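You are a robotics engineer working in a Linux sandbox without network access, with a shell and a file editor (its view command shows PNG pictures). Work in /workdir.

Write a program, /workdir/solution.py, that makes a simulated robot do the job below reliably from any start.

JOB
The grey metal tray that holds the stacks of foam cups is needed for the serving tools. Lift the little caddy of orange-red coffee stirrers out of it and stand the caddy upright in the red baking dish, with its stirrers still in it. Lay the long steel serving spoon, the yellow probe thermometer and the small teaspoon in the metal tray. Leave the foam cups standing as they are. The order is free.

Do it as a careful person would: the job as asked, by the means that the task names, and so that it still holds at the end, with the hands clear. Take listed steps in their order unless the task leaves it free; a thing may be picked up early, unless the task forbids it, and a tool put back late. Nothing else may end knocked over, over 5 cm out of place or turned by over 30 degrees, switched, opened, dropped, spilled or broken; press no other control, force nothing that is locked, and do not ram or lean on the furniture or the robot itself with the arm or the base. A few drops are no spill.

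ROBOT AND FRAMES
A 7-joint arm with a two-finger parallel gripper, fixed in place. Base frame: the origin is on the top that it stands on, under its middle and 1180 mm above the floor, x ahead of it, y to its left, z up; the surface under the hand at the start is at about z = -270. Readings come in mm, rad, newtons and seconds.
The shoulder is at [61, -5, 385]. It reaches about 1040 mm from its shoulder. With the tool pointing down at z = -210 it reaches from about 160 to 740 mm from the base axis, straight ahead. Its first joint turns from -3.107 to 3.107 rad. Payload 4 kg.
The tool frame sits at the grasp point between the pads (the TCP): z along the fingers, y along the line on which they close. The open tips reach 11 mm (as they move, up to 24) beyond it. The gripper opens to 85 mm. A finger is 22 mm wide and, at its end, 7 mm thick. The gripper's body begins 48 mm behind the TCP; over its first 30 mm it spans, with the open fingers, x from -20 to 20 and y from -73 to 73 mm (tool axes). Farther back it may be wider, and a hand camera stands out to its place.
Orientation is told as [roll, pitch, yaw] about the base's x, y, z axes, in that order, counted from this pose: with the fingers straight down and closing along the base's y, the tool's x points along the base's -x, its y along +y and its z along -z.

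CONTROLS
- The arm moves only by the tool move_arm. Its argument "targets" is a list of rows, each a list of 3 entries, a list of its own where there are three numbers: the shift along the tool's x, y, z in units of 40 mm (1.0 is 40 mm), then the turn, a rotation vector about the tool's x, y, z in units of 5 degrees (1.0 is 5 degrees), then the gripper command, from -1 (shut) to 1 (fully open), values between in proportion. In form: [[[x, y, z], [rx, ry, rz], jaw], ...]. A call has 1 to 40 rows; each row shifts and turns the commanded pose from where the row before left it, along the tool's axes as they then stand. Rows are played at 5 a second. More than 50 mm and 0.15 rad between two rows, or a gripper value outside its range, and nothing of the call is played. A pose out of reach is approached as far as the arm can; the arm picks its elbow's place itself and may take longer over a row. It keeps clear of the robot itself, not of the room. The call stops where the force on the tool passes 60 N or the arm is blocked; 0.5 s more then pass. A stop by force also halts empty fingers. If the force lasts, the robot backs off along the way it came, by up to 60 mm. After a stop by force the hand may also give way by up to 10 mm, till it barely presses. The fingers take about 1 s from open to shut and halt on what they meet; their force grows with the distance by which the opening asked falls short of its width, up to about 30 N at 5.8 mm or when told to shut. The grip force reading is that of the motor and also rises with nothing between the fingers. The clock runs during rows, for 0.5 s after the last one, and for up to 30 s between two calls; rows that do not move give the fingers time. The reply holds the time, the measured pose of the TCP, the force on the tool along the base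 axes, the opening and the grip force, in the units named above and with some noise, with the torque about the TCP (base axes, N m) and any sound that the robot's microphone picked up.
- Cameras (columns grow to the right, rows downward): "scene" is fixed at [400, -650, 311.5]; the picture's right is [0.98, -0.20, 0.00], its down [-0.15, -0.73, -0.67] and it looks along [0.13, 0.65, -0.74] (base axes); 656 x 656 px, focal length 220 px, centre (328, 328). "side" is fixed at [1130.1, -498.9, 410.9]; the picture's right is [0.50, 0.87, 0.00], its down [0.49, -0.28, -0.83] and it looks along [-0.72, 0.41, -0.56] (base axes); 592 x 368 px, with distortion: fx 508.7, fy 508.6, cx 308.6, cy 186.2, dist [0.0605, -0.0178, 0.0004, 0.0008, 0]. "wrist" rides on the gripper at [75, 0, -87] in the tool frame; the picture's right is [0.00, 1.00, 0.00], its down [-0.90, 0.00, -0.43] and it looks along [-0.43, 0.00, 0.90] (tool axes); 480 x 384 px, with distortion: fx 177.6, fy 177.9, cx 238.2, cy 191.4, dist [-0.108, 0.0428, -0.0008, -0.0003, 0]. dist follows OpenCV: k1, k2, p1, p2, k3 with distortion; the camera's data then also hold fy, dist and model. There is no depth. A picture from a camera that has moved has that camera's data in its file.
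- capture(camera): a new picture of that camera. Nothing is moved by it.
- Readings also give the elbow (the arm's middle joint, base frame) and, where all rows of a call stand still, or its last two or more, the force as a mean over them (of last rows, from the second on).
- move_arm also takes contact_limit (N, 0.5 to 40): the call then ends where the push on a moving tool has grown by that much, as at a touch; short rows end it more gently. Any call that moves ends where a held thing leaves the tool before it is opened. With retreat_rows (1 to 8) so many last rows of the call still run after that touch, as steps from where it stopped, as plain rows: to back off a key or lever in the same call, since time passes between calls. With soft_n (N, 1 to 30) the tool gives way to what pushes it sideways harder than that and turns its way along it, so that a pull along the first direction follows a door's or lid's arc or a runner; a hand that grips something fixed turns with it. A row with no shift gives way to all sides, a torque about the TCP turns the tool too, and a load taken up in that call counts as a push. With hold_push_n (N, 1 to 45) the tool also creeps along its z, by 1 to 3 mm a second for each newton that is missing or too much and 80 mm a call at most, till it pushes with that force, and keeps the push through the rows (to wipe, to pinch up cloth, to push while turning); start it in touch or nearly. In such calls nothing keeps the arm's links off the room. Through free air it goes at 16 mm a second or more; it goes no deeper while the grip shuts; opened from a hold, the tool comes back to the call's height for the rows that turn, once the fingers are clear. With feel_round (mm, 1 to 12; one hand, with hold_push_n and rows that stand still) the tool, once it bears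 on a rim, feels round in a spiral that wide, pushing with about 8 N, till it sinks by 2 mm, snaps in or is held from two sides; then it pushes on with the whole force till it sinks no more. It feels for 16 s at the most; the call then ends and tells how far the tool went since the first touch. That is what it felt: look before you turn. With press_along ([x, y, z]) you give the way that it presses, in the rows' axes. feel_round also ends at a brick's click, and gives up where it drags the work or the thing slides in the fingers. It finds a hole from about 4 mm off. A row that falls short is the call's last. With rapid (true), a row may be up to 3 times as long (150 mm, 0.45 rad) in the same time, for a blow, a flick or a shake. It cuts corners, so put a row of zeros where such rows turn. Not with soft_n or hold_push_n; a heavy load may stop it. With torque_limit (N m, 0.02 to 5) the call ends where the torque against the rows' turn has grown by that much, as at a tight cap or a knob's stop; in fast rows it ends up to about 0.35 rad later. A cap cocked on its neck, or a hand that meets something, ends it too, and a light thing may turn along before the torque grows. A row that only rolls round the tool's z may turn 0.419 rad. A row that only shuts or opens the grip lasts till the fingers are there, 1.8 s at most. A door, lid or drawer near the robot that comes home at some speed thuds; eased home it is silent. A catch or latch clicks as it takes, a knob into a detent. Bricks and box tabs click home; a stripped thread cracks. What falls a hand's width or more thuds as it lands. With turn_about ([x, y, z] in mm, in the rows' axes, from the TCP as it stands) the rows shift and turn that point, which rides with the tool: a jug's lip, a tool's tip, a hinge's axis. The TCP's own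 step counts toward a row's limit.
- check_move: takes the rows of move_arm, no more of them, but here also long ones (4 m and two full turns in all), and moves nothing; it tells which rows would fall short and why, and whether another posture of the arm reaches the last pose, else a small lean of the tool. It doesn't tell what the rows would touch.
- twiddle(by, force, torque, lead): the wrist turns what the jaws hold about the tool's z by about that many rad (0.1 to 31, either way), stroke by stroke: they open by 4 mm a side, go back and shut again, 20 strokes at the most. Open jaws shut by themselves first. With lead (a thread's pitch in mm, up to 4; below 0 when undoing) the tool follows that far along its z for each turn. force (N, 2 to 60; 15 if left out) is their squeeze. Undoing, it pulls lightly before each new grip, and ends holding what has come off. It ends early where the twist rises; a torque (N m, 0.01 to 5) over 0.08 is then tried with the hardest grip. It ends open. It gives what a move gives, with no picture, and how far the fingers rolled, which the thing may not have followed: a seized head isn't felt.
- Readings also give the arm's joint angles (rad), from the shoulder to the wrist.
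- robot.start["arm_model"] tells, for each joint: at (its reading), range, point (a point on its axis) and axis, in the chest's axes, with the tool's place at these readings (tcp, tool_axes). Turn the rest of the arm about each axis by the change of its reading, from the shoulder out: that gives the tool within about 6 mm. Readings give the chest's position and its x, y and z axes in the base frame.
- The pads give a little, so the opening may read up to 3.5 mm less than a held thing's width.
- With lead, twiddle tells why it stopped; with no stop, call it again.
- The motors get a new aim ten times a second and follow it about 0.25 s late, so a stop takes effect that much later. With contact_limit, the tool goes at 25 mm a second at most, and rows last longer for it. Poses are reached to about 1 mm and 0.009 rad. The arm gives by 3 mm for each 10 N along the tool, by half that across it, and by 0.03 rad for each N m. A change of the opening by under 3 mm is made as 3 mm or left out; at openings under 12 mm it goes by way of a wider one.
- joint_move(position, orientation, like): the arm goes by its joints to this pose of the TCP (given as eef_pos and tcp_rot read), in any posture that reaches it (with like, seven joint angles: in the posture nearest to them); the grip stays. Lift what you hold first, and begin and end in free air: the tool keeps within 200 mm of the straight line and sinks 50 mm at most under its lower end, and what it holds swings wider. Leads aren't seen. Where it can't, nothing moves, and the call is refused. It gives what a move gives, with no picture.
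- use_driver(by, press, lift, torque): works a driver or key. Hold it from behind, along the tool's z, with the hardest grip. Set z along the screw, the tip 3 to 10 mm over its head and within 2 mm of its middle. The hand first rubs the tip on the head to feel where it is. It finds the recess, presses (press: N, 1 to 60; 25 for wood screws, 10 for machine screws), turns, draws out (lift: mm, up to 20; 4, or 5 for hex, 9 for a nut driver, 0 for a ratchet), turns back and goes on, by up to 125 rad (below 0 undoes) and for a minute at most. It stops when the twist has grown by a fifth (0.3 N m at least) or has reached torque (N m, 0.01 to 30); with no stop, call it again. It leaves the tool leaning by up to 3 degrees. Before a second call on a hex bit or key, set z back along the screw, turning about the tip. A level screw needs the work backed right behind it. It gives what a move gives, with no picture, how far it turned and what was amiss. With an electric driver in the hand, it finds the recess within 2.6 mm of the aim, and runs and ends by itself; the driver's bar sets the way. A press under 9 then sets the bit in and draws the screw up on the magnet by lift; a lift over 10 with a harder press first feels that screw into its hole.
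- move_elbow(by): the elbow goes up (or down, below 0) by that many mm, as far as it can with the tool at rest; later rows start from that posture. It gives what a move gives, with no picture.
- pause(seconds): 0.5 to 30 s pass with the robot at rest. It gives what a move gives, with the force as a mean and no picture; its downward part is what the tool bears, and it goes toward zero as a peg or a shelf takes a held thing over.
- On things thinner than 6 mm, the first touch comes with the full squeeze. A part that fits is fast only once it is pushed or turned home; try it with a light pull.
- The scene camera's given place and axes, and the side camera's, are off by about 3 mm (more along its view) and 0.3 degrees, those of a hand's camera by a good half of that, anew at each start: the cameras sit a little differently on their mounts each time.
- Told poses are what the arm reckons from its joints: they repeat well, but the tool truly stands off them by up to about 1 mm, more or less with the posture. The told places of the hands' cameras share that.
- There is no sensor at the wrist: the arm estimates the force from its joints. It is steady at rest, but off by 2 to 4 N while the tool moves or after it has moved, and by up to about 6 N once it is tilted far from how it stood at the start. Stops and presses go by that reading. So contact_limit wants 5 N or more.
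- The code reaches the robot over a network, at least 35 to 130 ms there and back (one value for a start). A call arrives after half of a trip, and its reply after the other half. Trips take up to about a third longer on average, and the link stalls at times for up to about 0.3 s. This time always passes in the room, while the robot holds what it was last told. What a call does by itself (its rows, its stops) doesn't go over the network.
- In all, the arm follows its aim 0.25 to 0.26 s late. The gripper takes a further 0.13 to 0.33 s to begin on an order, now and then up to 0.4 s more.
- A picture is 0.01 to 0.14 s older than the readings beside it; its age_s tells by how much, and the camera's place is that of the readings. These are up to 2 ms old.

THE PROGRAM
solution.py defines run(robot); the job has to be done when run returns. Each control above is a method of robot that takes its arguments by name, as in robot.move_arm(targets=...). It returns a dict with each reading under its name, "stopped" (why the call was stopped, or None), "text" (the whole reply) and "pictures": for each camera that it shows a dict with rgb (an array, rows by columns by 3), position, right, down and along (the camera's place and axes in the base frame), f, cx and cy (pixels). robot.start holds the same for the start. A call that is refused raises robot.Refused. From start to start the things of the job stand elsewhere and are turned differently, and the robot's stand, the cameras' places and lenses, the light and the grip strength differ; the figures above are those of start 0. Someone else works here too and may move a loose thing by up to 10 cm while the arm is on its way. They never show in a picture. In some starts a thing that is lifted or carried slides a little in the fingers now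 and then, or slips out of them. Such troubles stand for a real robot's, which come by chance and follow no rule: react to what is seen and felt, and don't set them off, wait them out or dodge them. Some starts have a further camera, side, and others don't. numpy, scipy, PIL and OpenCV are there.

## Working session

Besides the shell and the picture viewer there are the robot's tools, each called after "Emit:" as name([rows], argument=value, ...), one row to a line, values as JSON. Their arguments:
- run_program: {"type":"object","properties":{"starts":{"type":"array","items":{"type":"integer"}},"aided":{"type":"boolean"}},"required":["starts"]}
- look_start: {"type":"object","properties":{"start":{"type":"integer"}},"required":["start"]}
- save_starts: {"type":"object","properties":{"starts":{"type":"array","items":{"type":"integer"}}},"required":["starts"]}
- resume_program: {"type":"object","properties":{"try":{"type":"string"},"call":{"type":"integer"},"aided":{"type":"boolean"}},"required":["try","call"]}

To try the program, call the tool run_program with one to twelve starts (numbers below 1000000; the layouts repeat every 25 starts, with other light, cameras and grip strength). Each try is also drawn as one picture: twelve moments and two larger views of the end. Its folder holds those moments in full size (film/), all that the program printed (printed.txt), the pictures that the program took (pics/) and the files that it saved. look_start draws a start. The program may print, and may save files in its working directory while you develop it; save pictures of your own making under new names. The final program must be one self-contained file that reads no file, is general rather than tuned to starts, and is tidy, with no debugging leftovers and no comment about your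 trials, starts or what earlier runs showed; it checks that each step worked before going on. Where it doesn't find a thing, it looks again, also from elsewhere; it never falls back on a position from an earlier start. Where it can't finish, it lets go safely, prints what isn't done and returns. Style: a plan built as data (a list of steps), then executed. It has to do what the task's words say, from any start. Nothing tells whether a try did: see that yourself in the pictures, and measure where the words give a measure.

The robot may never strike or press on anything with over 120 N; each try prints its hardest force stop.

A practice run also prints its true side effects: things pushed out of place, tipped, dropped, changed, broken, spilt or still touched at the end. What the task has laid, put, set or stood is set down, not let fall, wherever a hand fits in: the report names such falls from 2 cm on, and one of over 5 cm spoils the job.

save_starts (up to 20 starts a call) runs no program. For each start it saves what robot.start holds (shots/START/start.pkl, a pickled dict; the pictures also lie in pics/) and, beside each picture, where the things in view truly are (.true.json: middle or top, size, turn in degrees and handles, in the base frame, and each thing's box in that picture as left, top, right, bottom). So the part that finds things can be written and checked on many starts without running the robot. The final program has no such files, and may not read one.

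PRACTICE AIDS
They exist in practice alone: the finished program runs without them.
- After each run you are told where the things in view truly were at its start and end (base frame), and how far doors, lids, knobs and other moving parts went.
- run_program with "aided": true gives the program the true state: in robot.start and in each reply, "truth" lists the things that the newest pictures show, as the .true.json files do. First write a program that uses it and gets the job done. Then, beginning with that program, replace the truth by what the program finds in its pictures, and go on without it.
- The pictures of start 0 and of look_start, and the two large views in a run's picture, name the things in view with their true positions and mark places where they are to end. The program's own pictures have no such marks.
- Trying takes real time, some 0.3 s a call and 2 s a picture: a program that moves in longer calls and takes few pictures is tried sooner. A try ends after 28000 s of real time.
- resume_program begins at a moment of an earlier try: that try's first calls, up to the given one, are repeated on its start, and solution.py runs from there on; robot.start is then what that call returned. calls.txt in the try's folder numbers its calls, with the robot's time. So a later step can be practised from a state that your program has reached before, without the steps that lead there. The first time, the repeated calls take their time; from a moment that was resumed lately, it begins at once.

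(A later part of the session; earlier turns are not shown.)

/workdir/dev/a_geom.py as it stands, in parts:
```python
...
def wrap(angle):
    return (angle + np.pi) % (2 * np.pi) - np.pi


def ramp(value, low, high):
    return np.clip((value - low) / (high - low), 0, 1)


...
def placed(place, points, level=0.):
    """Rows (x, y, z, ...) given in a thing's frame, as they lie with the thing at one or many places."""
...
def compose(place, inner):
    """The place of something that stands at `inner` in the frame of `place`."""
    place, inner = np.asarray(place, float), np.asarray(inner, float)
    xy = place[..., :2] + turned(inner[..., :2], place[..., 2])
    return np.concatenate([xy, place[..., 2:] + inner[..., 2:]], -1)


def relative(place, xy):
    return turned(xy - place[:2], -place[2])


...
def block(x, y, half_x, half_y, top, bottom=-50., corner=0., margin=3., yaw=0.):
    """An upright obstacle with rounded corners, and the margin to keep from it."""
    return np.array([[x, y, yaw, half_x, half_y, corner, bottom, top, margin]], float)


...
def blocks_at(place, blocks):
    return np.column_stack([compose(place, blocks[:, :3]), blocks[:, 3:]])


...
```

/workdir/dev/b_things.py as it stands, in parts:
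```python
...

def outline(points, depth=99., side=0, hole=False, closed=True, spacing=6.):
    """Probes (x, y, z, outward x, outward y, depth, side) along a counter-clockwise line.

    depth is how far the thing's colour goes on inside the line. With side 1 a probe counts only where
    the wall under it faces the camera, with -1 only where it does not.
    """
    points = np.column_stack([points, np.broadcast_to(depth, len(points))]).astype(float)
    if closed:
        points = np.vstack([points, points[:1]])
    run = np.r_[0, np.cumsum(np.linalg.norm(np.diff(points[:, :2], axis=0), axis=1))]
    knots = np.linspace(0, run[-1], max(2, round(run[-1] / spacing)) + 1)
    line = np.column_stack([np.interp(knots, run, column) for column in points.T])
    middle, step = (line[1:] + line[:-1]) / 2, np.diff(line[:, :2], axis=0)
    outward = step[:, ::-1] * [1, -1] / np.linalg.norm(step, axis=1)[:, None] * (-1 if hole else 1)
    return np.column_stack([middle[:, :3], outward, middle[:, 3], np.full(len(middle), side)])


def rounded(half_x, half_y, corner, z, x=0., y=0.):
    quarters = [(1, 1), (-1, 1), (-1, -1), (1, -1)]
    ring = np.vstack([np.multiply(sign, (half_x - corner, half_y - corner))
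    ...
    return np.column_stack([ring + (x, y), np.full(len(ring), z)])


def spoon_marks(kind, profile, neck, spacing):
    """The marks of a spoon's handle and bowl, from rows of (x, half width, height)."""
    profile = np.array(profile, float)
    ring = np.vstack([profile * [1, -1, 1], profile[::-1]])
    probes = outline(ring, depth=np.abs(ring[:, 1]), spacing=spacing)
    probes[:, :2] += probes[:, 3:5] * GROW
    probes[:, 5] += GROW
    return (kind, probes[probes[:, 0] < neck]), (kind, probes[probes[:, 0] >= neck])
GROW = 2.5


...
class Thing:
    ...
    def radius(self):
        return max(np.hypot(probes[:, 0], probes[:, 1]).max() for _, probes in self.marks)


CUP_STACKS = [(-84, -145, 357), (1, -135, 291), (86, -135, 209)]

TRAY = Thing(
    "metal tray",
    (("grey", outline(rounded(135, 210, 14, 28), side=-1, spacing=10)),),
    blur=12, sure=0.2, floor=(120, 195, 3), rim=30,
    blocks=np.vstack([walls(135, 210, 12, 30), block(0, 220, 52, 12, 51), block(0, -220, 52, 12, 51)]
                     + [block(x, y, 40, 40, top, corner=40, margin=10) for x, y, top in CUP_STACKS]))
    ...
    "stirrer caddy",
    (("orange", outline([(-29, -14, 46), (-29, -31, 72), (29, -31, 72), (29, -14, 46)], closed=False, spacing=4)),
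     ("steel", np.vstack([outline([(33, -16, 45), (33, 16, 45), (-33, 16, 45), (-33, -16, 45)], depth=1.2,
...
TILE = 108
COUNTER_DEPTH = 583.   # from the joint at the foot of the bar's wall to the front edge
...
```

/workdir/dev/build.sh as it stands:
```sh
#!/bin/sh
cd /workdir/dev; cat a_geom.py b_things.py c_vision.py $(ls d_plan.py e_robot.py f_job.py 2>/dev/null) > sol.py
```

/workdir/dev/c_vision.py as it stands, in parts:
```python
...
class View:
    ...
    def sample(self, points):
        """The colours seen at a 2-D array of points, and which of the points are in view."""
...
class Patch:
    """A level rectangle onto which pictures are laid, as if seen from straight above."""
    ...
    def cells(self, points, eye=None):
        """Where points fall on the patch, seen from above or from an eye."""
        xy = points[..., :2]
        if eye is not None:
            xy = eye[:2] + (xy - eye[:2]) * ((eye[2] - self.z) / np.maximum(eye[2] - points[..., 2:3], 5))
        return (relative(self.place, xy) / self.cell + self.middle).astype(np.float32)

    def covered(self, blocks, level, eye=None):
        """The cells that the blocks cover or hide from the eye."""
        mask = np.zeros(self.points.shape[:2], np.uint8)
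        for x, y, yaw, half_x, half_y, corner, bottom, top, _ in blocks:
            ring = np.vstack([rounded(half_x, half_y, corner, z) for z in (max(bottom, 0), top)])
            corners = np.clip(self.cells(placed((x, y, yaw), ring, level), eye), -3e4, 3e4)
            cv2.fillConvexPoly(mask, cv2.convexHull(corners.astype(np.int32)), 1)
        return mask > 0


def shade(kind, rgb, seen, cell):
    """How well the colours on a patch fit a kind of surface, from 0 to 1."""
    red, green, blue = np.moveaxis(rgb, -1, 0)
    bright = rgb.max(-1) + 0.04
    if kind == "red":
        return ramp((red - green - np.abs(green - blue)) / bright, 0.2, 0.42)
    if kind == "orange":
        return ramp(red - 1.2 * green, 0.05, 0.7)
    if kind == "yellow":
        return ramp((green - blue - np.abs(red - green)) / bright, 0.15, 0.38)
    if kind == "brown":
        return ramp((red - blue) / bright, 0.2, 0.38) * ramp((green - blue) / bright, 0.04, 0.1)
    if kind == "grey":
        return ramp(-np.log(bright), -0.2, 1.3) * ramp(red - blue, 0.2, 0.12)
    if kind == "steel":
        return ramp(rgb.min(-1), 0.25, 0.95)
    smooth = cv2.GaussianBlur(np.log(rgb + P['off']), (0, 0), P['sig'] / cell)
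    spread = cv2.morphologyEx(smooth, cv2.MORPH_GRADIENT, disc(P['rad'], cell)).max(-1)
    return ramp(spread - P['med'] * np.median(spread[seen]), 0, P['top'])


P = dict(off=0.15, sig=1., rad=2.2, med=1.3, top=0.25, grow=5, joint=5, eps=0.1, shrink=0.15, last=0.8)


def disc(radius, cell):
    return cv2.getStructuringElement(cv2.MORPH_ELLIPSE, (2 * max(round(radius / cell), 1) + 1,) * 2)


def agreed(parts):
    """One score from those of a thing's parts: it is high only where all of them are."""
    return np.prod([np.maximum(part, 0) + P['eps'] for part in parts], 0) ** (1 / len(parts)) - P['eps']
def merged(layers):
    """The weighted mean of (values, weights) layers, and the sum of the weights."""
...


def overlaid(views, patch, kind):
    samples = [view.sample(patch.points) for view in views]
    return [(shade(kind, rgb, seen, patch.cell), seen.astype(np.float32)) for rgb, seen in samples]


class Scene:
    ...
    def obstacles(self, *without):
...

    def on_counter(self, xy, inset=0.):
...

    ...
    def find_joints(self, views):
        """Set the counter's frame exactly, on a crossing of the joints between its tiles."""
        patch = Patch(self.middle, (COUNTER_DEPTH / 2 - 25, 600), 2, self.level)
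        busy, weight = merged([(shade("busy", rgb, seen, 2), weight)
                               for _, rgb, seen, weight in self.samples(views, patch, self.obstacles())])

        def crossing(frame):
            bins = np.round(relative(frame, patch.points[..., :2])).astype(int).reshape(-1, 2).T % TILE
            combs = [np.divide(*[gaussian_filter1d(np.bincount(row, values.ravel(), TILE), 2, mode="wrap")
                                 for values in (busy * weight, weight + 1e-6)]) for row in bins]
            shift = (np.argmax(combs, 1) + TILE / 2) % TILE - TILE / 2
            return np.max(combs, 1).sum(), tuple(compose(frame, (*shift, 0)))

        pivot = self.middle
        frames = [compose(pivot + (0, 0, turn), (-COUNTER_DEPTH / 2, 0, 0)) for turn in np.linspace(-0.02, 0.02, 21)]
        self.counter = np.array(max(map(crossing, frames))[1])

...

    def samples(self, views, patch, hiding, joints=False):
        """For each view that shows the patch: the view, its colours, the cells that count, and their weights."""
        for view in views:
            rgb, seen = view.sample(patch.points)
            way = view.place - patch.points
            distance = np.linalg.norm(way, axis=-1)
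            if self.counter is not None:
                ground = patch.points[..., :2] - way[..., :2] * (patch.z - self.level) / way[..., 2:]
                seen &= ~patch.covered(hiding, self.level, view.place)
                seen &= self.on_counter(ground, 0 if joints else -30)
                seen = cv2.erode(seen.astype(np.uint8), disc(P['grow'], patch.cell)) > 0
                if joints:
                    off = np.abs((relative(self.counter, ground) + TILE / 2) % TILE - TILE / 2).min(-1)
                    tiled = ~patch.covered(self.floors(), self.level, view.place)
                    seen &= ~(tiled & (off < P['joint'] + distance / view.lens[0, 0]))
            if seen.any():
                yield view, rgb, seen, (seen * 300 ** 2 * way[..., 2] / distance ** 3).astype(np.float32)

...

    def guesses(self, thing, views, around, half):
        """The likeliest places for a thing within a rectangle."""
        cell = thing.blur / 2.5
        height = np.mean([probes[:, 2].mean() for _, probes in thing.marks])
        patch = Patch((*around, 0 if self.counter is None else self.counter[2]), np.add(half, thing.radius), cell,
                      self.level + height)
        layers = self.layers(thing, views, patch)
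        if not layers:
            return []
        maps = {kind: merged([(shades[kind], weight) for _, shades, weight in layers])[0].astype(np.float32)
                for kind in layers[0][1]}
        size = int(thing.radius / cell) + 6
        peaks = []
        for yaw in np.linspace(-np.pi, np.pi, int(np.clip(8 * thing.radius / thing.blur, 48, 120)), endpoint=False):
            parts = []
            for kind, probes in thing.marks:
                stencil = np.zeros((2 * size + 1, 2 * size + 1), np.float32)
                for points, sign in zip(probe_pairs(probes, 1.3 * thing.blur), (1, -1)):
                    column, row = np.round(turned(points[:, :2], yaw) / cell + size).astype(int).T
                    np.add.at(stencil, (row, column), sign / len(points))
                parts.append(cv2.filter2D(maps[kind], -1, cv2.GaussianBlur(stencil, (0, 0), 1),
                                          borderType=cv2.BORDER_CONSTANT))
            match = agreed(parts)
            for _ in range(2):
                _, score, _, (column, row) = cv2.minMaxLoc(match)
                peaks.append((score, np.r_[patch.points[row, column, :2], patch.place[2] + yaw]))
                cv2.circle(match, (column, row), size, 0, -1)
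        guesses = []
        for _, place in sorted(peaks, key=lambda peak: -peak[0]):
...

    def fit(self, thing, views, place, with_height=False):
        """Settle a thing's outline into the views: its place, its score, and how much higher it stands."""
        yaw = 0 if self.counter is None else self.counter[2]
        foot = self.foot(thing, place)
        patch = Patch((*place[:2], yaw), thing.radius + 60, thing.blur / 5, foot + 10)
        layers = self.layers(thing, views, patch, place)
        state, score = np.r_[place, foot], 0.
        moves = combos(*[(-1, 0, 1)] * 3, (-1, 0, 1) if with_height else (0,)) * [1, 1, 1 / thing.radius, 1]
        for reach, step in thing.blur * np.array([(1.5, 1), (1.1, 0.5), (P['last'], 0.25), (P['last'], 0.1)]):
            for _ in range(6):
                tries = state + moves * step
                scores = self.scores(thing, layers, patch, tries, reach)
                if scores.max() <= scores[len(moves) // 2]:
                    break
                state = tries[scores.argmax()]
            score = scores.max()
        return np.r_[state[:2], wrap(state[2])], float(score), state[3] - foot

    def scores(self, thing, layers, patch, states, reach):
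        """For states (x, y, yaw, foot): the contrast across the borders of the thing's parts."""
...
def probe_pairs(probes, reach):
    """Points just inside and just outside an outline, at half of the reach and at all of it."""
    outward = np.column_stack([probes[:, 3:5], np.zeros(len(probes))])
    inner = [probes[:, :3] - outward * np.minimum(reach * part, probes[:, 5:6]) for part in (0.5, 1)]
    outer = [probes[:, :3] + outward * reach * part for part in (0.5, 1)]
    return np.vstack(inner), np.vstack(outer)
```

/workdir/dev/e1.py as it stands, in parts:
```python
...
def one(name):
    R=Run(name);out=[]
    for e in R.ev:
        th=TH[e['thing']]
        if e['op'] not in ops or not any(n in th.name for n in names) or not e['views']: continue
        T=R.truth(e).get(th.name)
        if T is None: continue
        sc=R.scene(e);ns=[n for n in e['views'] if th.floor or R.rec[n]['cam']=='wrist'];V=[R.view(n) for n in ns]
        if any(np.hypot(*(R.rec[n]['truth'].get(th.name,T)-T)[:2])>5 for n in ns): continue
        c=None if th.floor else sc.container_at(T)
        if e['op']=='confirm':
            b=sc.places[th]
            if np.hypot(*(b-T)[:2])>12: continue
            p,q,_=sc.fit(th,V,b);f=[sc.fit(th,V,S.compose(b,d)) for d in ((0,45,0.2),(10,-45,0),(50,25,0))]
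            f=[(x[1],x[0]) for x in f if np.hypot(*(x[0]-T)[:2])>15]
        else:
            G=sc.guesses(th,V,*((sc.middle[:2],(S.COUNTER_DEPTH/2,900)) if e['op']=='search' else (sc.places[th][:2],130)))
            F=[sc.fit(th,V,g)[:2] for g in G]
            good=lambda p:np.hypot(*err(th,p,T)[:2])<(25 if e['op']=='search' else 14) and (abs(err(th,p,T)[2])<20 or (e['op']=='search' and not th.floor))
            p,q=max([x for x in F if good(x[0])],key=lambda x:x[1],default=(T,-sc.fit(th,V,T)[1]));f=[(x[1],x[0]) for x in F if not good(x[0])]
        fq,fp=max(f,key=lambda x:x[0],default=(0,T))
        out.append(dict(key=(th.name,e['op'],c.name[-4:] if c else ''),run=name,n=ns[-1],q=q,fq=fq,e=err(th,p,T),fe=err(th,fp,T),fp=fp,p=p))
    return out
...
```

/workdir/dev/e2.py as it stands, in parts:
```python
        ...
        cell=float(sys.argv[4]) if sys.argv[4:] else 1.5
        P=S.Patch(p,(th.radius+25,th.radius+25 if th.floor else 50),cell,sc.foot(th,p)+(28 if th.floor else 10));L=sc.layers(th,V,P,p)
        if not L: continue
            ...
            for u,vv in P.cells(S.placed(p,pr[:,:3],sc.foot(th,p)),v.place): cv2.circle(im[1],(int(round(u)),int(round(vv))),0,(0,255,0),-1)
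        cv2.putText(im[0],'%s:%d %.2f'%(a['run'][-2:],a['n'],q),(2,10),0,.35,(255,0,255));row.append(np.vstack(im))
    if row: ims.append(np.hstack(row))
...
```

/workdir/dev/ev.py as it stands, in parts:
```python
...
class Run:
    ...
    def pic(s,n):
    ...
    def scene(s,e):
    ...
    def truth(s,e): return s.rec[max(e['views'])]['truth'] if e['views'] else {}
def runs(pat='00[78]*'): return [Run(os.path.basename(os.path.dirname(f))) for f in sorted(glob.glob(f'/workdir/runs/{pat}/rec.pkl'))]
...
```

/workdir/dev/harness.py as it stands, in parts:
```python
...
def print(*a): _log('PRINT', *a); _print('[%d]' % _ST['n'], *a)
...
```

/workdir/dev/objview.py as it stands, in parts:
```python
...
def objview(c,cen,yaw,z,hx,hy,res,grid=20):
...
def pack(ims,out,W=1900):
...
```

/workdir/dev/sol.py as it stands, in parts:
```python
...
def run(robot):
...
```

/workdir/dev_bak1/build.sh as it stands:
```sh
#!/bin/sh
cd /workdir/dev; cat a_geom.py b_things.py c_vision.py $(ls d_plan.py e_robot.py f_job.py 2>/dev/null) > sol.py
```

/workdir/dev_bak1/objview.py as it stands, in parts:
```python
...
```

View /tmp/m.png

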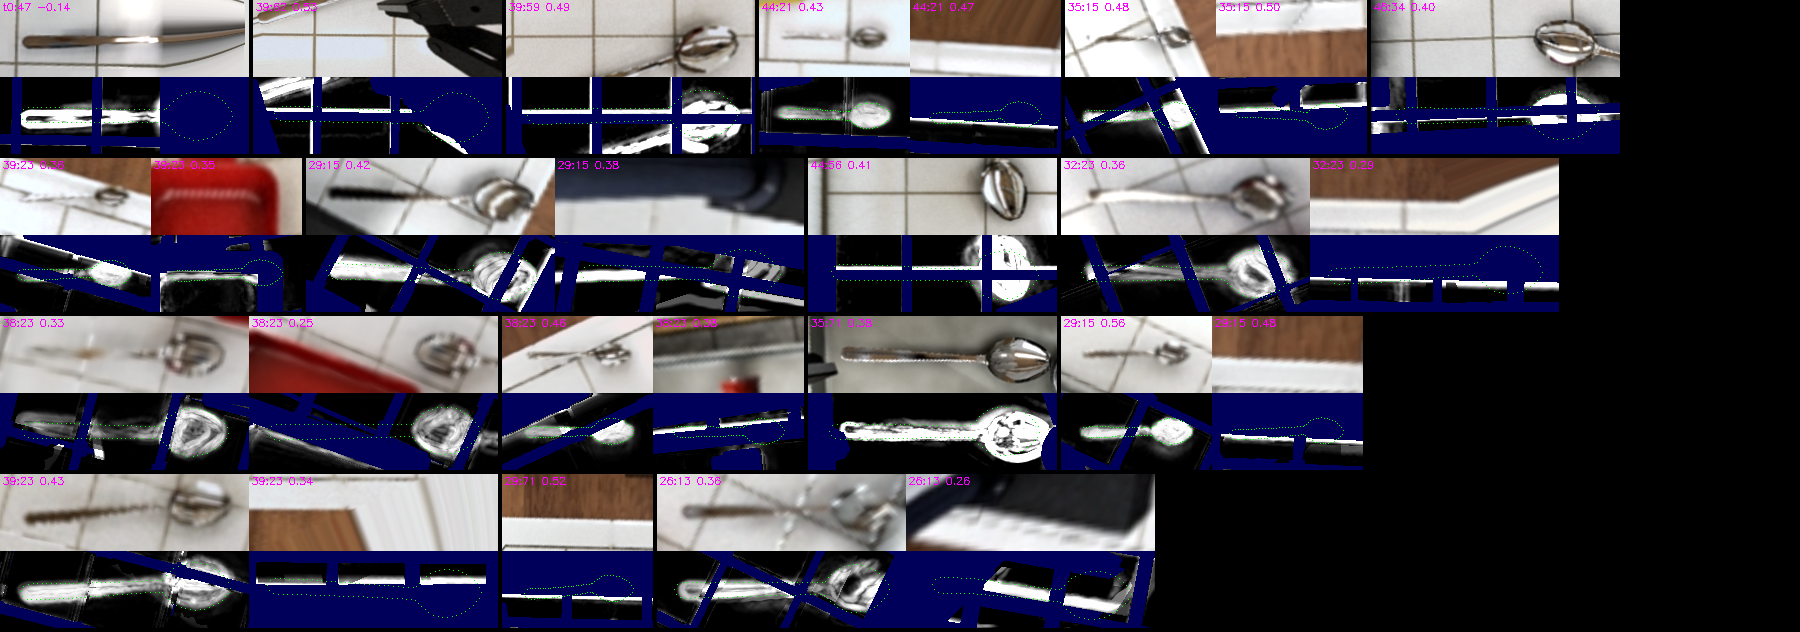

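```bash
cd /workdir/dev; python3 - <<'E'
s=open('b_things.py').read()
s=s.replace("def outline(points, depth=99.,","def outline(points, depth=10.,")
s=s.replace('''    return (kind, probes[probes[:, 0] < neck]), (kind, probes[probes[:, 0] >= neck])
GROW = 2.5
''','''    quarter = 2 * (probes[:, 0] > neck) + (probes[:, 1] > 0)
    return tuple((kind, probes[quarter == k]) for k in range(4))
GROW = 2.5
''').replace("depth=np.abs(ring[:, 1]), spacing","depth=0.6 * np.abs(ring[:, 1]), spacing")
s=s.replace('''side=-1, spacing=10)),),
    blur=12, sure=0.2''','''side=-1, spacing=10)),
     ("steel", np.vstack([outline(rounded(37, 37, 37, 5, x, y), depth=20, side=1) for x, y, _ in CUP_STACKS]))),
    blur=12, sure=0.2''')
s=s.replace("(29, -14, 46)], closed=False, spacing=4)),","(29, -14, 46)], depth=4,\n                        closed=False, spacing=4)),")
open('b_things.py','w').write(s)

s=open('c_vision.py').read()
s=s.replace("((eye[2] - self.z) / np.maximum(eye[2] - points[..., 2:3], 5))","/ np.maximum((eye[2] - points[..., 2:3]) / (eye[2] - self.z), 0.15)").replace("(xy - eye[:2]) * /","(xy - eye[:2]) /")
s=s.replace("corners = np.clip(self.cells(placed((x, y, yaw), ring, level), eye), -3e4, 3e4)","corners = self.cells(placed((x, y, yaw), ring, level), eye)")
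s=s.replace("def shade(kind, rgb, seen, cell):","def shade(kind, rgb):")
a=s.index('    if kind == "steel":');b=s.index('def disc')
s=s[:a]+'''    return ramp(rgb.min(-1), 0.25, 0.95)


def busyness(rgb, seen, cell, counts=1.):
    """How much fine contrast a patch has, from 0 to 1; counts tells where that along x and along y counts."""
    smooth = cv2.GaussianBlur(np.log(rgb + P['off']), (0, 0), P['sig'] / cell)
    slopes = np.dstack([np.abs(cv2.Scharr(smooth, -1, *order)).max(-1) for order in ((1, 0), (0, 1))]) / (32 * cell)
    slope = cv2.dilate(np.linalg.norm(slopes * counts, axis=-1), disc(P['rad'], cell))
    return ramp(slope - P['med'] * np.median(slope[seen]), 0, P['top'])


P = dict(off=0.15, sig=1., rad=1.6, med=1.3, top=0.08, grow=5, joint=8, eps=0.1, shrink=0.25, last=0.8, tether=0.008)


'''+s[b:]
s=s.replace("(shade(kind, rgb, seen, patch.cell), seen.astype","(shade(kind, rgb), seen.astype")
s=s.replace('''(shade("busy", rgb, seen, 2), weight)
                               for _, rgb, seen, weight in''','''(busyness(rgb, weight > 0, patch.cell), weight)
                               for _, rgb, weight in''')
a=s.index('    def samples(');b=s.index('    def guesses(')
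s=s[:a]+'''    def samples(self, views, patch, hiding):
        """For each view that shows the patch: the view, its colours, and the weight of each cell."""
        for view in views:
            rgb, seen = view.sample(patch.points)
            if self.counter is not None:
                seen &= self.on_counter(patch.points[..., :2], -30) & ~patch.covered(hiding, self.level, view.place)
            seen = cv2.erode(seen.astype(np.uint8), disc(P['grow'], patch.cell))
            if seen.any():
                way = view.place - patch.points
                yield view, rgb, (seen * 300 ** 2 * way[..., 2] / np.linalg.norm(way, axis=-1) ** 3).astype(np.float32)

    def unlined(self, patch, eye):
        """Where contrast across and along the counter is not that of its joints, its edge or the floor."""
        ground = eye[:2] + (patch.points[..., :2] - eye[:2]) * (eye[2] - self.level) / (eye[2] - patch.z)
        ground = relative(self.counter, ground)
        free = np.abs((ground + TILE / 2) % TILE - TILE / 2) > P['joint'] + np.linalg.norm(patch.points - eye, axis=-1)[..., None] / 180
        floors = [blocks_at(place, block(0, 0, *np.add(thing.floor[:2], 12), 3))[0]
                  for thing, place in self.places.items() if thing.floor]
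        free |= patch.covered(floors, self.level, eye)[..., None]
        return free & (ground[..., :1] < COUNTER_DEPTH - np.array([14, 3]))

    def layers(self, thing, views, patch):
        """For each view of the patch: the view, the thing's shades, and the weight of each cell."""
        hiding = None if self.counter is None else self.obstacles(thing)
        if thing.floor and hiding is not None:
            hiding = hiding[hiding[:, 7] > 100]
        return [(view, {kind: busyness(rgb, weight > 0, patch.cell, self.unlined(patch, view.place))
                        if kind == "busy" else shade(kind, rgb) for kind in dict(thing.marks)}, weight)
                for view, rgb, weight in self.samples(views, patch, hiding)]

'''+s[b:]
s=s.replace("def fit(self, thing, views, place, with_height=False):","def fit(self, thing, views, place, with_height=False, tether=0.):")
s=s.replace("layers = self.layers(thing, views, patch, place)\n        state","layers = self.layers(thing, views, patch)\n        state")
s=s.replace("scores = self.scores(thing, layers, patch, tries, reach)\n","scores = self.scores(thing, layers, patch, tries, reach) - tether * thing.apart(tries[:, :3], place)\n")
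s=s.replace('''    inner = [probes[:, :3] - outward * np.minimum(reach * part, probes[:, 5:6]) for part in (0.5, 1)]''','''    inner = [probes[:, :3] - outward * depth for depth in (np.minimum(reach / 2, probes[:, 5:6]), probes[:, 5:6])]''')
open('c_vision.py','w').write(s)
s=open('b_things.py').read()
s=s.replace('''for _, probes in self.marks)
''','''for _, probes in self.marks)

    def apart(self, places, other):
        """How far the thing has to move between two places."""
        step = places - other
        return np.hypot(step[..., 0], step[..., 1]) + np.abs(wrap(step[..., 2])) * self.radius / 2
''')
open('b_things.py','w').write(s)
s=open('e1.py').read()
s=s.replace("sc.fit(th,V,b);f=[sc.fit(th,V,S.compose(b,d))","sc.fit(th,V,b,tether=S.P['tether']);f=[sc.fit(th,V,S.compose(b,d),tether=S.P['tether'])")
open('e1.py','w').write(s)
s=open('e2.py').read()
s=s.replace("L=sc.layers(th,V,P,p)","L=sc.layers(th,V,P)").replace("P=S.Patch(p,(th.radius+25,th.radius+25 if th.floor else 50),cell","P=S.Patch((*p[:2],sc.counter[2]),th.radius+20,cell").replace("row.append(np.vstack(im))","row.append(np.hstack(im))")
open('e2.py','w').write(s)
E
sh build.sh; python3 - <<'E'
import sys;sys.path.insert(0,'/workdir/dev');import os;os.chdir('/workdir/dev');sys.argv=['','x','tea,serv','search,update']
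import cProfile,pstats,e1
cProfile.run("e1.one('008_start41')",'/tmp/p');pstats.Stats('/tmp/p').sort_stats('tottime').print_stats(12)
E
```

```text
Traceback (most recent call last):
  File "<stdin>", line 3, in <module>
  File "<string>", line 1, in <module>
  File "/workdir/dev/e1.py", line 27, in one
    G=sc.guesses(th,V,*((sc.middle[:2],(S.COUNTER_DEPTH/2,900)) if e['op']=='search' else (sc.places[th][:2],130)))
  File "/workdir/dev/sol.py", line 570, in guesses
    layers = self.layers(thing, views, patch)
  File "/workdir/dev/sol.py", line 562, in layers
    for view, rgb, weight in self.samples(views, patch, hiding)]
                             ~~~~~~~~~~~~^^^^^^^^^^^^^^^^^^^^^^
  File "/workdir/dev/sol.py", line 543, in samples
    yield view, rgb, (seen * 300 ** 2 * way[..., 2] / np.linalg.norm(way, axis=-1) ** 3).astype(np.float32)
                      ~~~~~^~~~~~~~~~
OverflowError: Python integer 90000 out of bounds for uint8
```

```bash
cd /workdir/dev; sed -i 's/seen = cv2.erode(seen.astype(np.uint8), disc(P\[.grow.\], patch.cell))/& > 0/' c_vision.py; sh build.sh; python3 - <<'E' 2>&1 | grep -v '^$' | cut -c1-150
import sys;sys.path.insert(0,'/workdir/dev');import os;os.chdir('/workdir/dev');sys.argv=['','x','tea,serv','search,update']
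import cProfile,pstats,e1
cProfile.run("e1.one('008_start41')",'/tmp/p');pstats.Stats('/tmp/p').strip_dirs().sort_stats('tottime').print_stats(12)
E
```

```text
Sat Dec 26 18:07:54 2026    /tmp/p
         2994545 function calls (2994025 primitive calls) in 42.225 seconds
   Ordered by: internal time
   List reduced from 643 to 12 due to restriction <12>
   ncalls  tottime  percall  cumtime  percall filename:lineno(function)
     2832   23.130    0.008   23.130    0.008 {filter2D}
    15702    3.762    0.000    3.762    0.000 {method 'reduce' of 'numpy.ufunc' objects}
      204    1.926    0.009    3.272    0.016 sol.py:545(unlined)
      208    1.183    0.006    1.814    0.009 sol.py:312(sample)
    27728    1.049    0.000    1.049    0.000 {remap}
    38889    1.001    0.000    1.553    0.000 sol.py:41(turned)
     1108    0.857    0.001    1.339    0.001 sol.py:385(agreed)
    92392    0.718    0.000    0.812    0.000 shape_base.py:380(stack)
    13360    0.703    0.000    2.374    0.000 sol.py:155(rounded)
    20336    0.666    0.000    1.305    0.000 sol.py:336(cells)
    20959    0.612    0.000    1.658    0.000 sol.py:62(relative)
    53521    0.549    0.000    0.802    0.000 function_base.py:26(linspace)
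```

```bash
cd /workdir/dev; sed -i 's|cell = thing.blur / 2.5|cell = thing.blur / 1.6|; s|int(np.clip(8 \* thing.radius / thing.blur, 48, 120))|int(np.clip(6 * thing.radius / thing.blur, 48, 96))|; s|cv2.GaussianBlur(stencil, (0, 0), 1)|cv2.GaussianBlur(stencil, (0, 0), 0.7)|' c_vision.py; sh build.sh; time python3 e1.py '00[78]*' tray,dish,caddy,serv,tea,therm search,update,confirm v=1
```

```text
baking dish confirm                n 11 wrong 0 true min 0.32 med 0.42 | false med 0.08 max 0.11 | margin 0.23 | err max (   3    6    1)
       008_start44 33 0.32 (   3   -1    1) false 0.09 (  53   24    0)
metal tray confirm                 n 30 wrong 4 true min 0.02 med 0.11 | false med 0.04 max 0.15 | margin -0.08 | err max (   4    4    1)
       008_start44 85 0.02 (   1    0   -0) false 0.09 (  50   25   -0)
metal tray search                  n 11 wrong 0 true min 0.11 med 0.15 | false med 0.11 max 0.14 | margin 0.01 | err max (   4    5    1)
       008_start49 23 0.15 (   0    1    0) false 0.14 (   1  123  178)
metal tray update                  n  1 wrong 0 true min 0.21 med 0.21 | false med 0.13 max 0.13 | margin 0.07 | err max (   0    2    1)
       008_start35 61 0.21 (   0   -2   -1) false 0.13 (   2   -5 -179)
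probe thermometer confirm          n 14 wrong 0 true min 0.02 med 0.62 | false med 0.09 max 0.15 | margin 0.02 | err max (   2    3    1)
       008_start26 56 0.02 (   1    1   -1) false 0.00 (   2   46   11)
probe thermometer search           n 11 wrong 0 true min 0.23 med 0.33 | false med 0.25 max 0.32 | margin 0.05 | err max (   4    5    5)
       008_start44 21 0.26 (  -1    1    0) false 0.22 ( 125    3 -179)
probe thermometer update           n 25 wrong 0 true min 0.56 med 0.61 | false med 0.44 max 0.48 | margin 0.14 | err max (   4    3    1)
       008_start26 53 0.61 (   0    1   -0) false 0.47 ( 121    1  180)
probe thermometer update tray      n 10 wrong 0 true min 0.57 med 0.64 | false med 0.46 max 0.49 | margin 0.16 | err max (   3    3    1)
       008_start32 79 0.60 (  -1   -1    0) false 0.44 ( 122   -0 -180)
serving spoon confirm              n 13 wrong 0 true min 0.15 med 0.40 | false med 0.04 max 0.08 | margin 0.15 | err max (   5    2    3)
       008_start32 46 0.15 (  -0    1   -1) false 0.00 (  50   25   -2)
serving spoon search               n 11 wrong 1 true min 0.26 med 0.34 | false med 0.22 max 0.33 | margin -0.05 | err max (   7    4    1)
       008_start26 13 0.28 (  -6   -2    0) false 0.33 (-191 -473  108)
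serving spoon update               n 14 wrong 1 true min -0.14 med 0.49 | false med 0.31 max 0.42 | margin -0.56 | err max (   6    3    1)
       007_start0 47 -0.14 (   0    0    0) false 0.42 (   4    1  179)
serving spoon update tray          n 11 wrong 0 true min 0.42 med 0.49 | false med 0.29 max 0.33 | margin 0.14 | err max (   7    3    1)
       008_start44 73 0.42 (   2    0    0) false 0.29 (   7   -3  178)
stirrer caddy confirm tray         n 12 wrong 0 true min 0.32 med 0.47 | false med 0.00 max 0.03 | margin 0.32 | err max (   3    2    1)
       007_start0 26 0.32 (   3    2    0) false 0.00 (  51   27   -1)
stirrer caddy search tray          n 11 wrong 0 true min 0.10 med 0.22 | false med 0.04 max 0.10 | margin 0.08 | err max (   5    5    6)
       008_start39 23 0.10 (  -5    5    6) false 0.03 ( -33 -488   98)
stirrer caddy update dish          n 11 wrong 0 true min 0.37 med 0.46 | false med 0.13 max 0.20 | margin 0.19 | err max (   3    3    1)
       008_start44 40 0.37 (   1   -0   -0) false 0.18 (  19  -18  -85)
stirrer caddy update tray          n 12 wrong 0 true min 0.34 med 0.50 | false med 0.17 max 0.20 | margin 0.18 | err max (   2    3    1)
       008_start44 23 0.34 (  -1   -0   -0) false 0.15 (  -4   -6   90)
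teaspoon confirm                   n 12 wrong 0 true min 0.12 med 0.16 | false med 0.01 max 0.02 | margin 0.11 | err max (   3    2    2)
       008_start46 74 0.12 (  -1    1    0) false 0.02 (  -1   46   12)
teaspoon search                    n 11 wrong 0 true min 0.34 med 0.43 | false med 0.19 max 0.40 | margin 0.05 | err max (   2    6    2)
       008_start26 13 0.43 (  -2   -0   -0) false 0.39 (-162 -698   75)
teaspoon update                    n 14 wrong 0 true min 0.46 med 0.53 | false med 0.38 max 0.42 | margin 0.10 | err max (   5    2    2)
       008_start38 96 0.51 (  -5   -1   -2) false 0.41 (  -5    0 -179)
teaspoon update tray               n  9 wrong 0 true min 0.47 med 0.58 | false med 0.33 max 0.40 | margin 0.08 | err max (   3    3    1)
       008_start26 136 0.47 (   2    1    0) false 0.39 (   5   -1  178)
real	3m6.072s
user	5m40.130s
sys	0m0.647s
```

```bash
cd /workdir/dev; rm -f /tmp/m.png /tmp/a.png /tmp/b.png; python3 e2.py serv,tea search,update 8 1.5; mv /tmp/m.png /tmp/a.png; python3 e2.py tray search,confirm 6 2.6;  mv /tmp/m.png /tmp/b.png; python3 e2.py tray search 2 2.6; python3 -c "
from objview import pack;from PIL import Image
pack([Image.open('/tmp/%s.png'%k) for k in 'abm'],'/tmp/m.png',1800)"
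```

```text
(no output)
```

View /tmp/m.png

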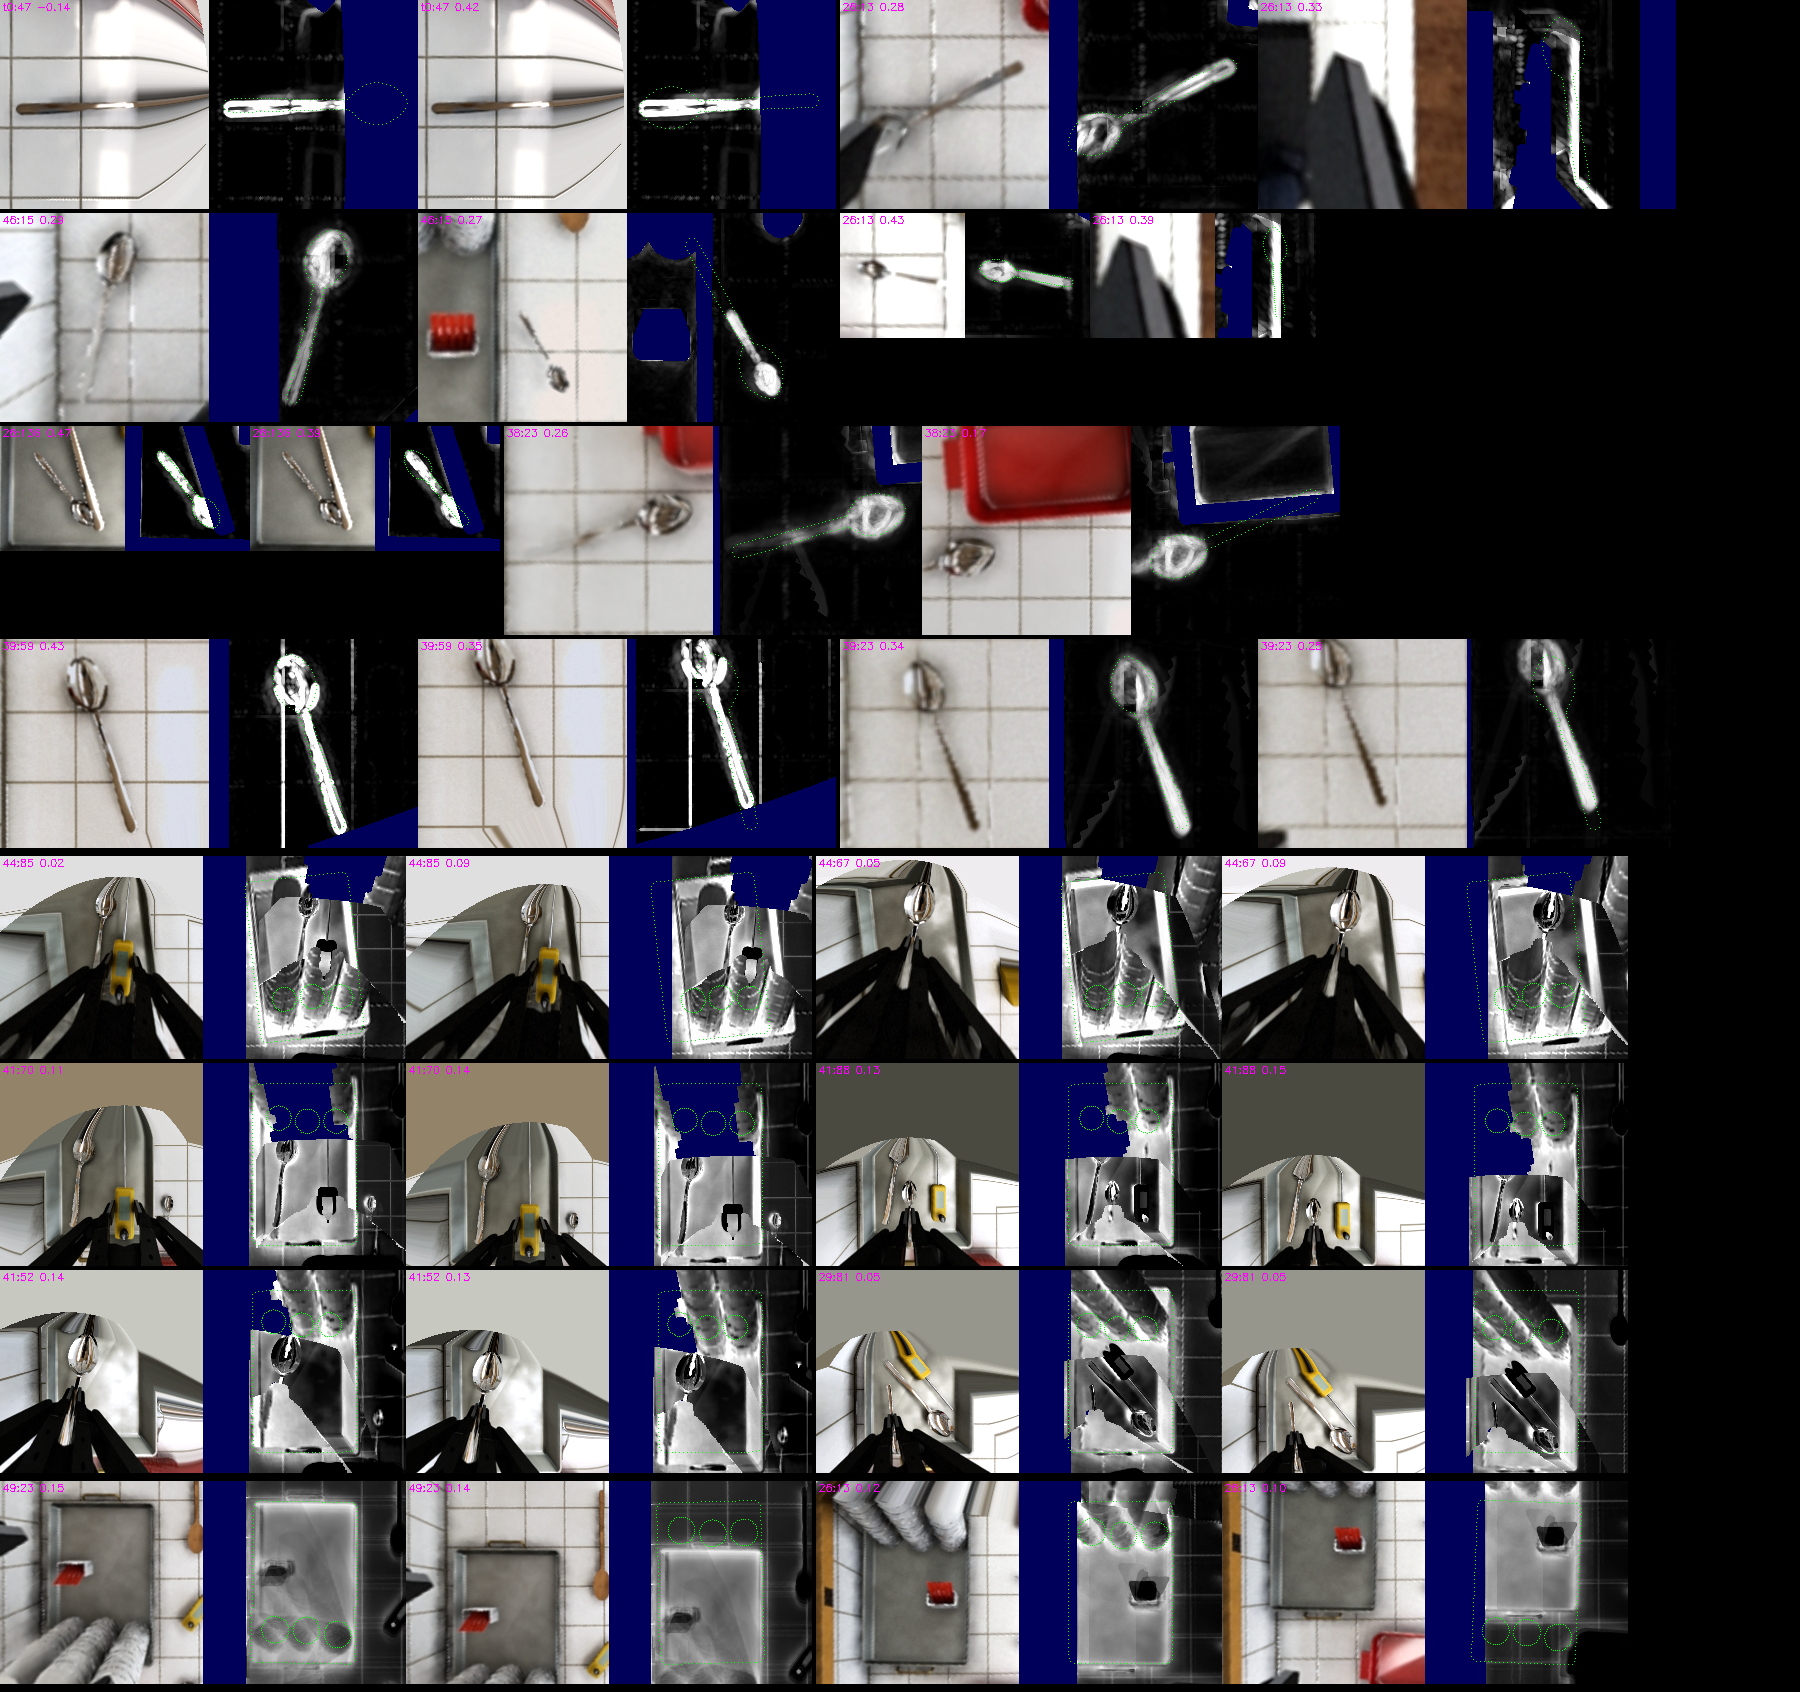

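```bash
cd /workdir/dev; python3 - <<'E'
s=open('b_things.py').read()
s=s.replace("depth=0.6 * np.abs(ring[:, 1])","depth=np.minimum(np.abs(ring[:, 1]), 3 + 0.12 * np.abs(ring[:, 1]))").replace("GROW = 2.5","GROW = 3.")
s=s.replace('''("steel", np.vstack([outline(rounded(37, 37, 37, 5, x, y), depth=20''','''("busy", np.vstack([outline(rounded(39, 39, 39, 5, x, y), depth=20''')
open('b_things.py','w').write(s)
E
sh build.sh; time python3 e1.py '00[78]*' tray,serv,tea search,update v=2;  rm -f /tmp/m.png; python3 e2.py tray search 2 2.6; mv /tmp/m.png /tmp/a.png;  python3 e2.py serv,tea search 4 1.5; python3 -c "
from objview import pack;from PIL import Image
pack([Image.open('/tmp/%s.png'%k) for k in 'am'],'/tmp/m.png',1800)"
```

```text
metal tray search                  n 11 wrong 5 true min -0.19 med 0.15 | false med 0.12 max 0.23 | margin -0.42 | err max (   5    5    0)
       008_start29 15 -0.19 (   0    0    0) false 0.23 (  52  841   88)
       008_start41 23 -0.14 (   0    0    0) false 0.14 (   2   81  178)
metal tray update                  n  1 wrong 1 true min 0.24 med 0.24 | false med 0.27 max 0.27 | margin -0.04 | err max (   5    0    1)
       008_start35 61 0.24 (   5    0    1) false 0.27 (   2   88 -179)
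serving spoon search               n 11 wrong 0 true min 0.27 med 0.36 | false med 0.21 max 0.26 | margin 0.05 | err max (   7    4    1)
       008_start26 13 0.30 (  -3   -2    0) false 0.26 (-188 -475  105)
       008_start38 23 0.27 (   5    1    1) false 0.19 ( 186  -13  171)
serving spoon update               n 14 wrong 1 true min -0.15 med 0.50 | false med 0.23 max 0.32 | margin -0.44 | err max (   6    3    1)
       007_start0 47 -0.15 (   0    0    0) false 0.29 (   2    2  180)
       008_start39 59 0.47 (   3   -2    1) false 0.30 ( -40    2    5)
serving spoon update tray          n 11 wrong 0 true min 0.45 med 0.52 | false med 0.23 max 0.28 | margin 0.21 | err max (   6    3    1)
       008_start44 73 0.46 (   1    0   -0) false 0.24 ( 181    7 -175)
       008_start39 78 0.52 (  -0   -3   -1) false 0.28 ( 180   -5  180)
teaspoon search                    n 11 wrong 0 true min 0.36 med 0.46 | false med 0.20 max 0.33 | margin 0.14 | err max (   2    6    2)
       008_start26 13 0.46 (  -2   -1   -0) false 0.32 (-161 -692  -93)
       008_start38 23 0.41 (  -0   -3    1) false 0.22 (  90   -0 -178)
teaspoon update                    n 14 wrong 0 true min 0.48 med 0.55 | false med 0.31 max 0.37 | margin 0.21 | err max (   5    2    2)
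       008_start26 120 0.53 (   4   -0   -0) false 0.32 ( -24    2    4)
       008_start38 96 0.54 (  -5   -1   -1) false 0.33 (  -4    0 -179)
teaspoon update tray               n  9 wrong 0 true min 0.49 med 0.60 | false med 0.32 max 0.36 | margin 0.12 | err max (   4    3    1)
       008_start26 136 0.49 (   1    0    0) false 0.36 (   4   -0  179)
       008_start44 122 0.52 (   0    0   -1) false 0.31 (  90   -1  180)
real	1m59.592s
user	3m44.333s
sys	0m0.260s
```

View /tmp/m.png

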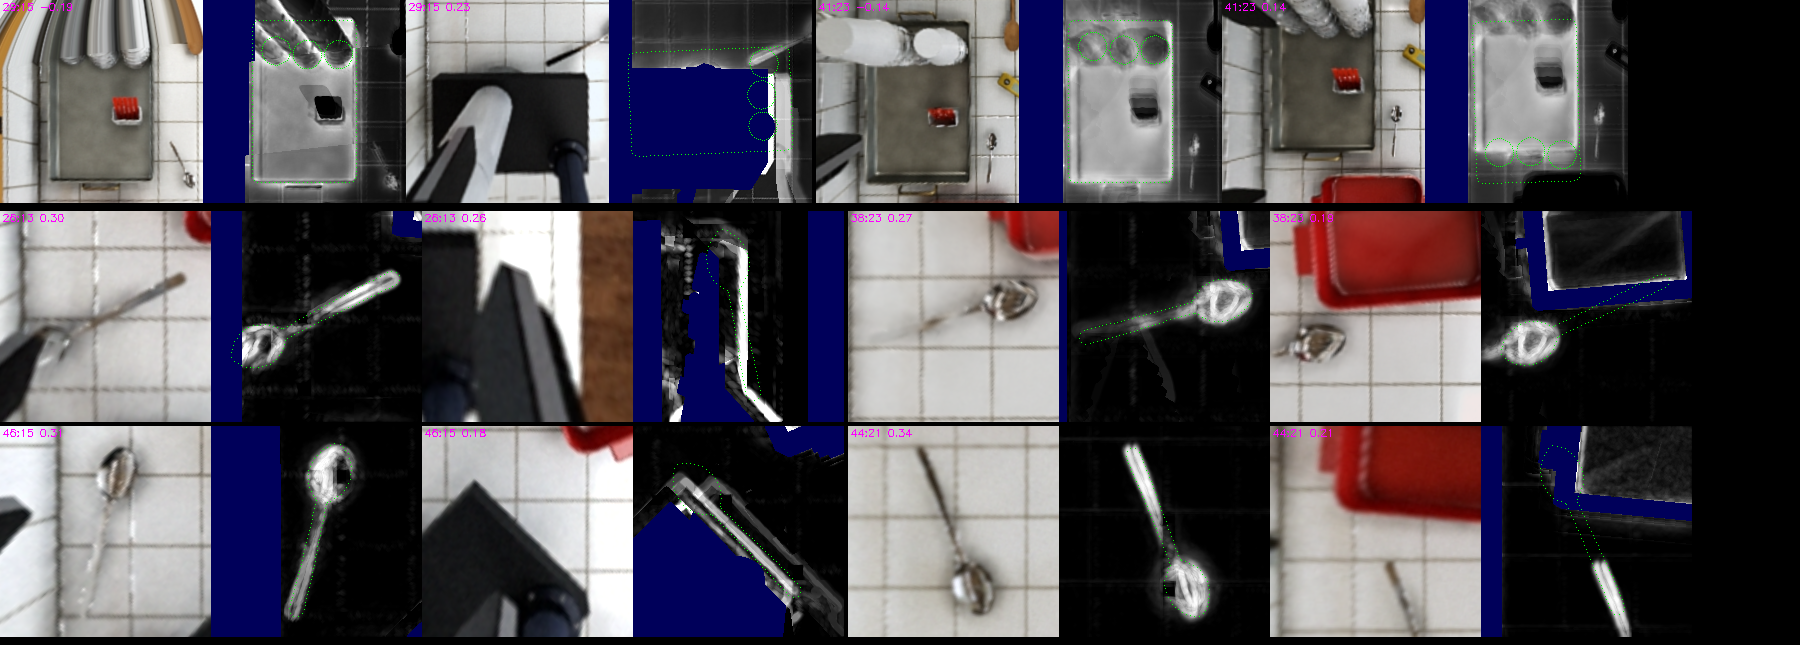

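```bash
cd /workdir/dev; rm -f /tmp/m.png; python3 - <<'E'
from ev import *
import cam,objview
ims=[]
for name in ('008_start29','008_start46'):
    R=Run(name);e=[e for e in R.ev if e['op']=='search'][0]
    ns=sorted([n for n in e['views'] if R.rec[n]['cam']=='wrist'],key=lambda n:np.hypot(*R.view(n).place[:2]))
    for n in (ns[0],ns[2]): ims.append(objview.objview(R.pic(n),(0,0),0,80,200,280,1.1,40));print(name,n,R.view(n).place.round())
objview.pack(ims,'/tmp/m.png')
for R in runs():
    e=[e for e in R.ev if e['op']=='search'][0];sc=R.scene(e);T=R.truth(e)['metal tray'];V=[R.view(n) for n in e['views']]
    P=S.Patch((*T[:2],sc.counter[2]),220,2,sc.level+5);L=list(sc.samples(V,P,S.blocks_at(sc.counter,S.BAR)))
    g=S.merged([(S.shade('grey',rgb),w) for _,rgb,w in L])[0];b=S.merged([(S.busyness(rgb,w>0,2),w) for _,rgb,w in L])[0]
    bl=np.vstack([S.block(x,y,25,25,5,corner=25) for x,y,_ in S.CUP_STACKS])
    M=[P.covered(S.blocks_at(T+[0,0,f],bl),sc.level) for f in (0,np.pi)]
    print(R.name,'grey %.2f %.2f busy %.2f %.2f'%(g[M[0]].mean(),g[M[1]].mean(),b[M[0]].mean(),b[M[1]].mean()))
E
```

```text
008_start29 11 [309. 118. 508.]
008_start29 9 [499. -46. 598.]
008_start46 3 [390. 124. 598.]
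008_start46 9 [123. 453. 598.]
007_start0 grey 0.45 0.68 busy 0.33 0.01
008_start26 grey 0.56 0.51 busy 0.26 0.00
008_start29 grey 0.45 0.45 busy 0.31 0.00
008_start32 grey 0.40 0.57 busy 0.14 0.00
008_start35 grey 0.50 0.43 busy 0.25 0.00
008_start38 grey 0.38 0.33 busy 0.19 0.01
008_start39 grey 0.40 0.28 busy 0.17 0.01
008_start41 grey 0.43 0.63 busy 0.19 0.01
008_start44 grey 0.50 0.47 busy 0.11 0.02
008_start46 grey 0.44 0.45 busy 0.24 0.00
008_start49 grey 0.45 0.43 busy 0.19 0.01
```

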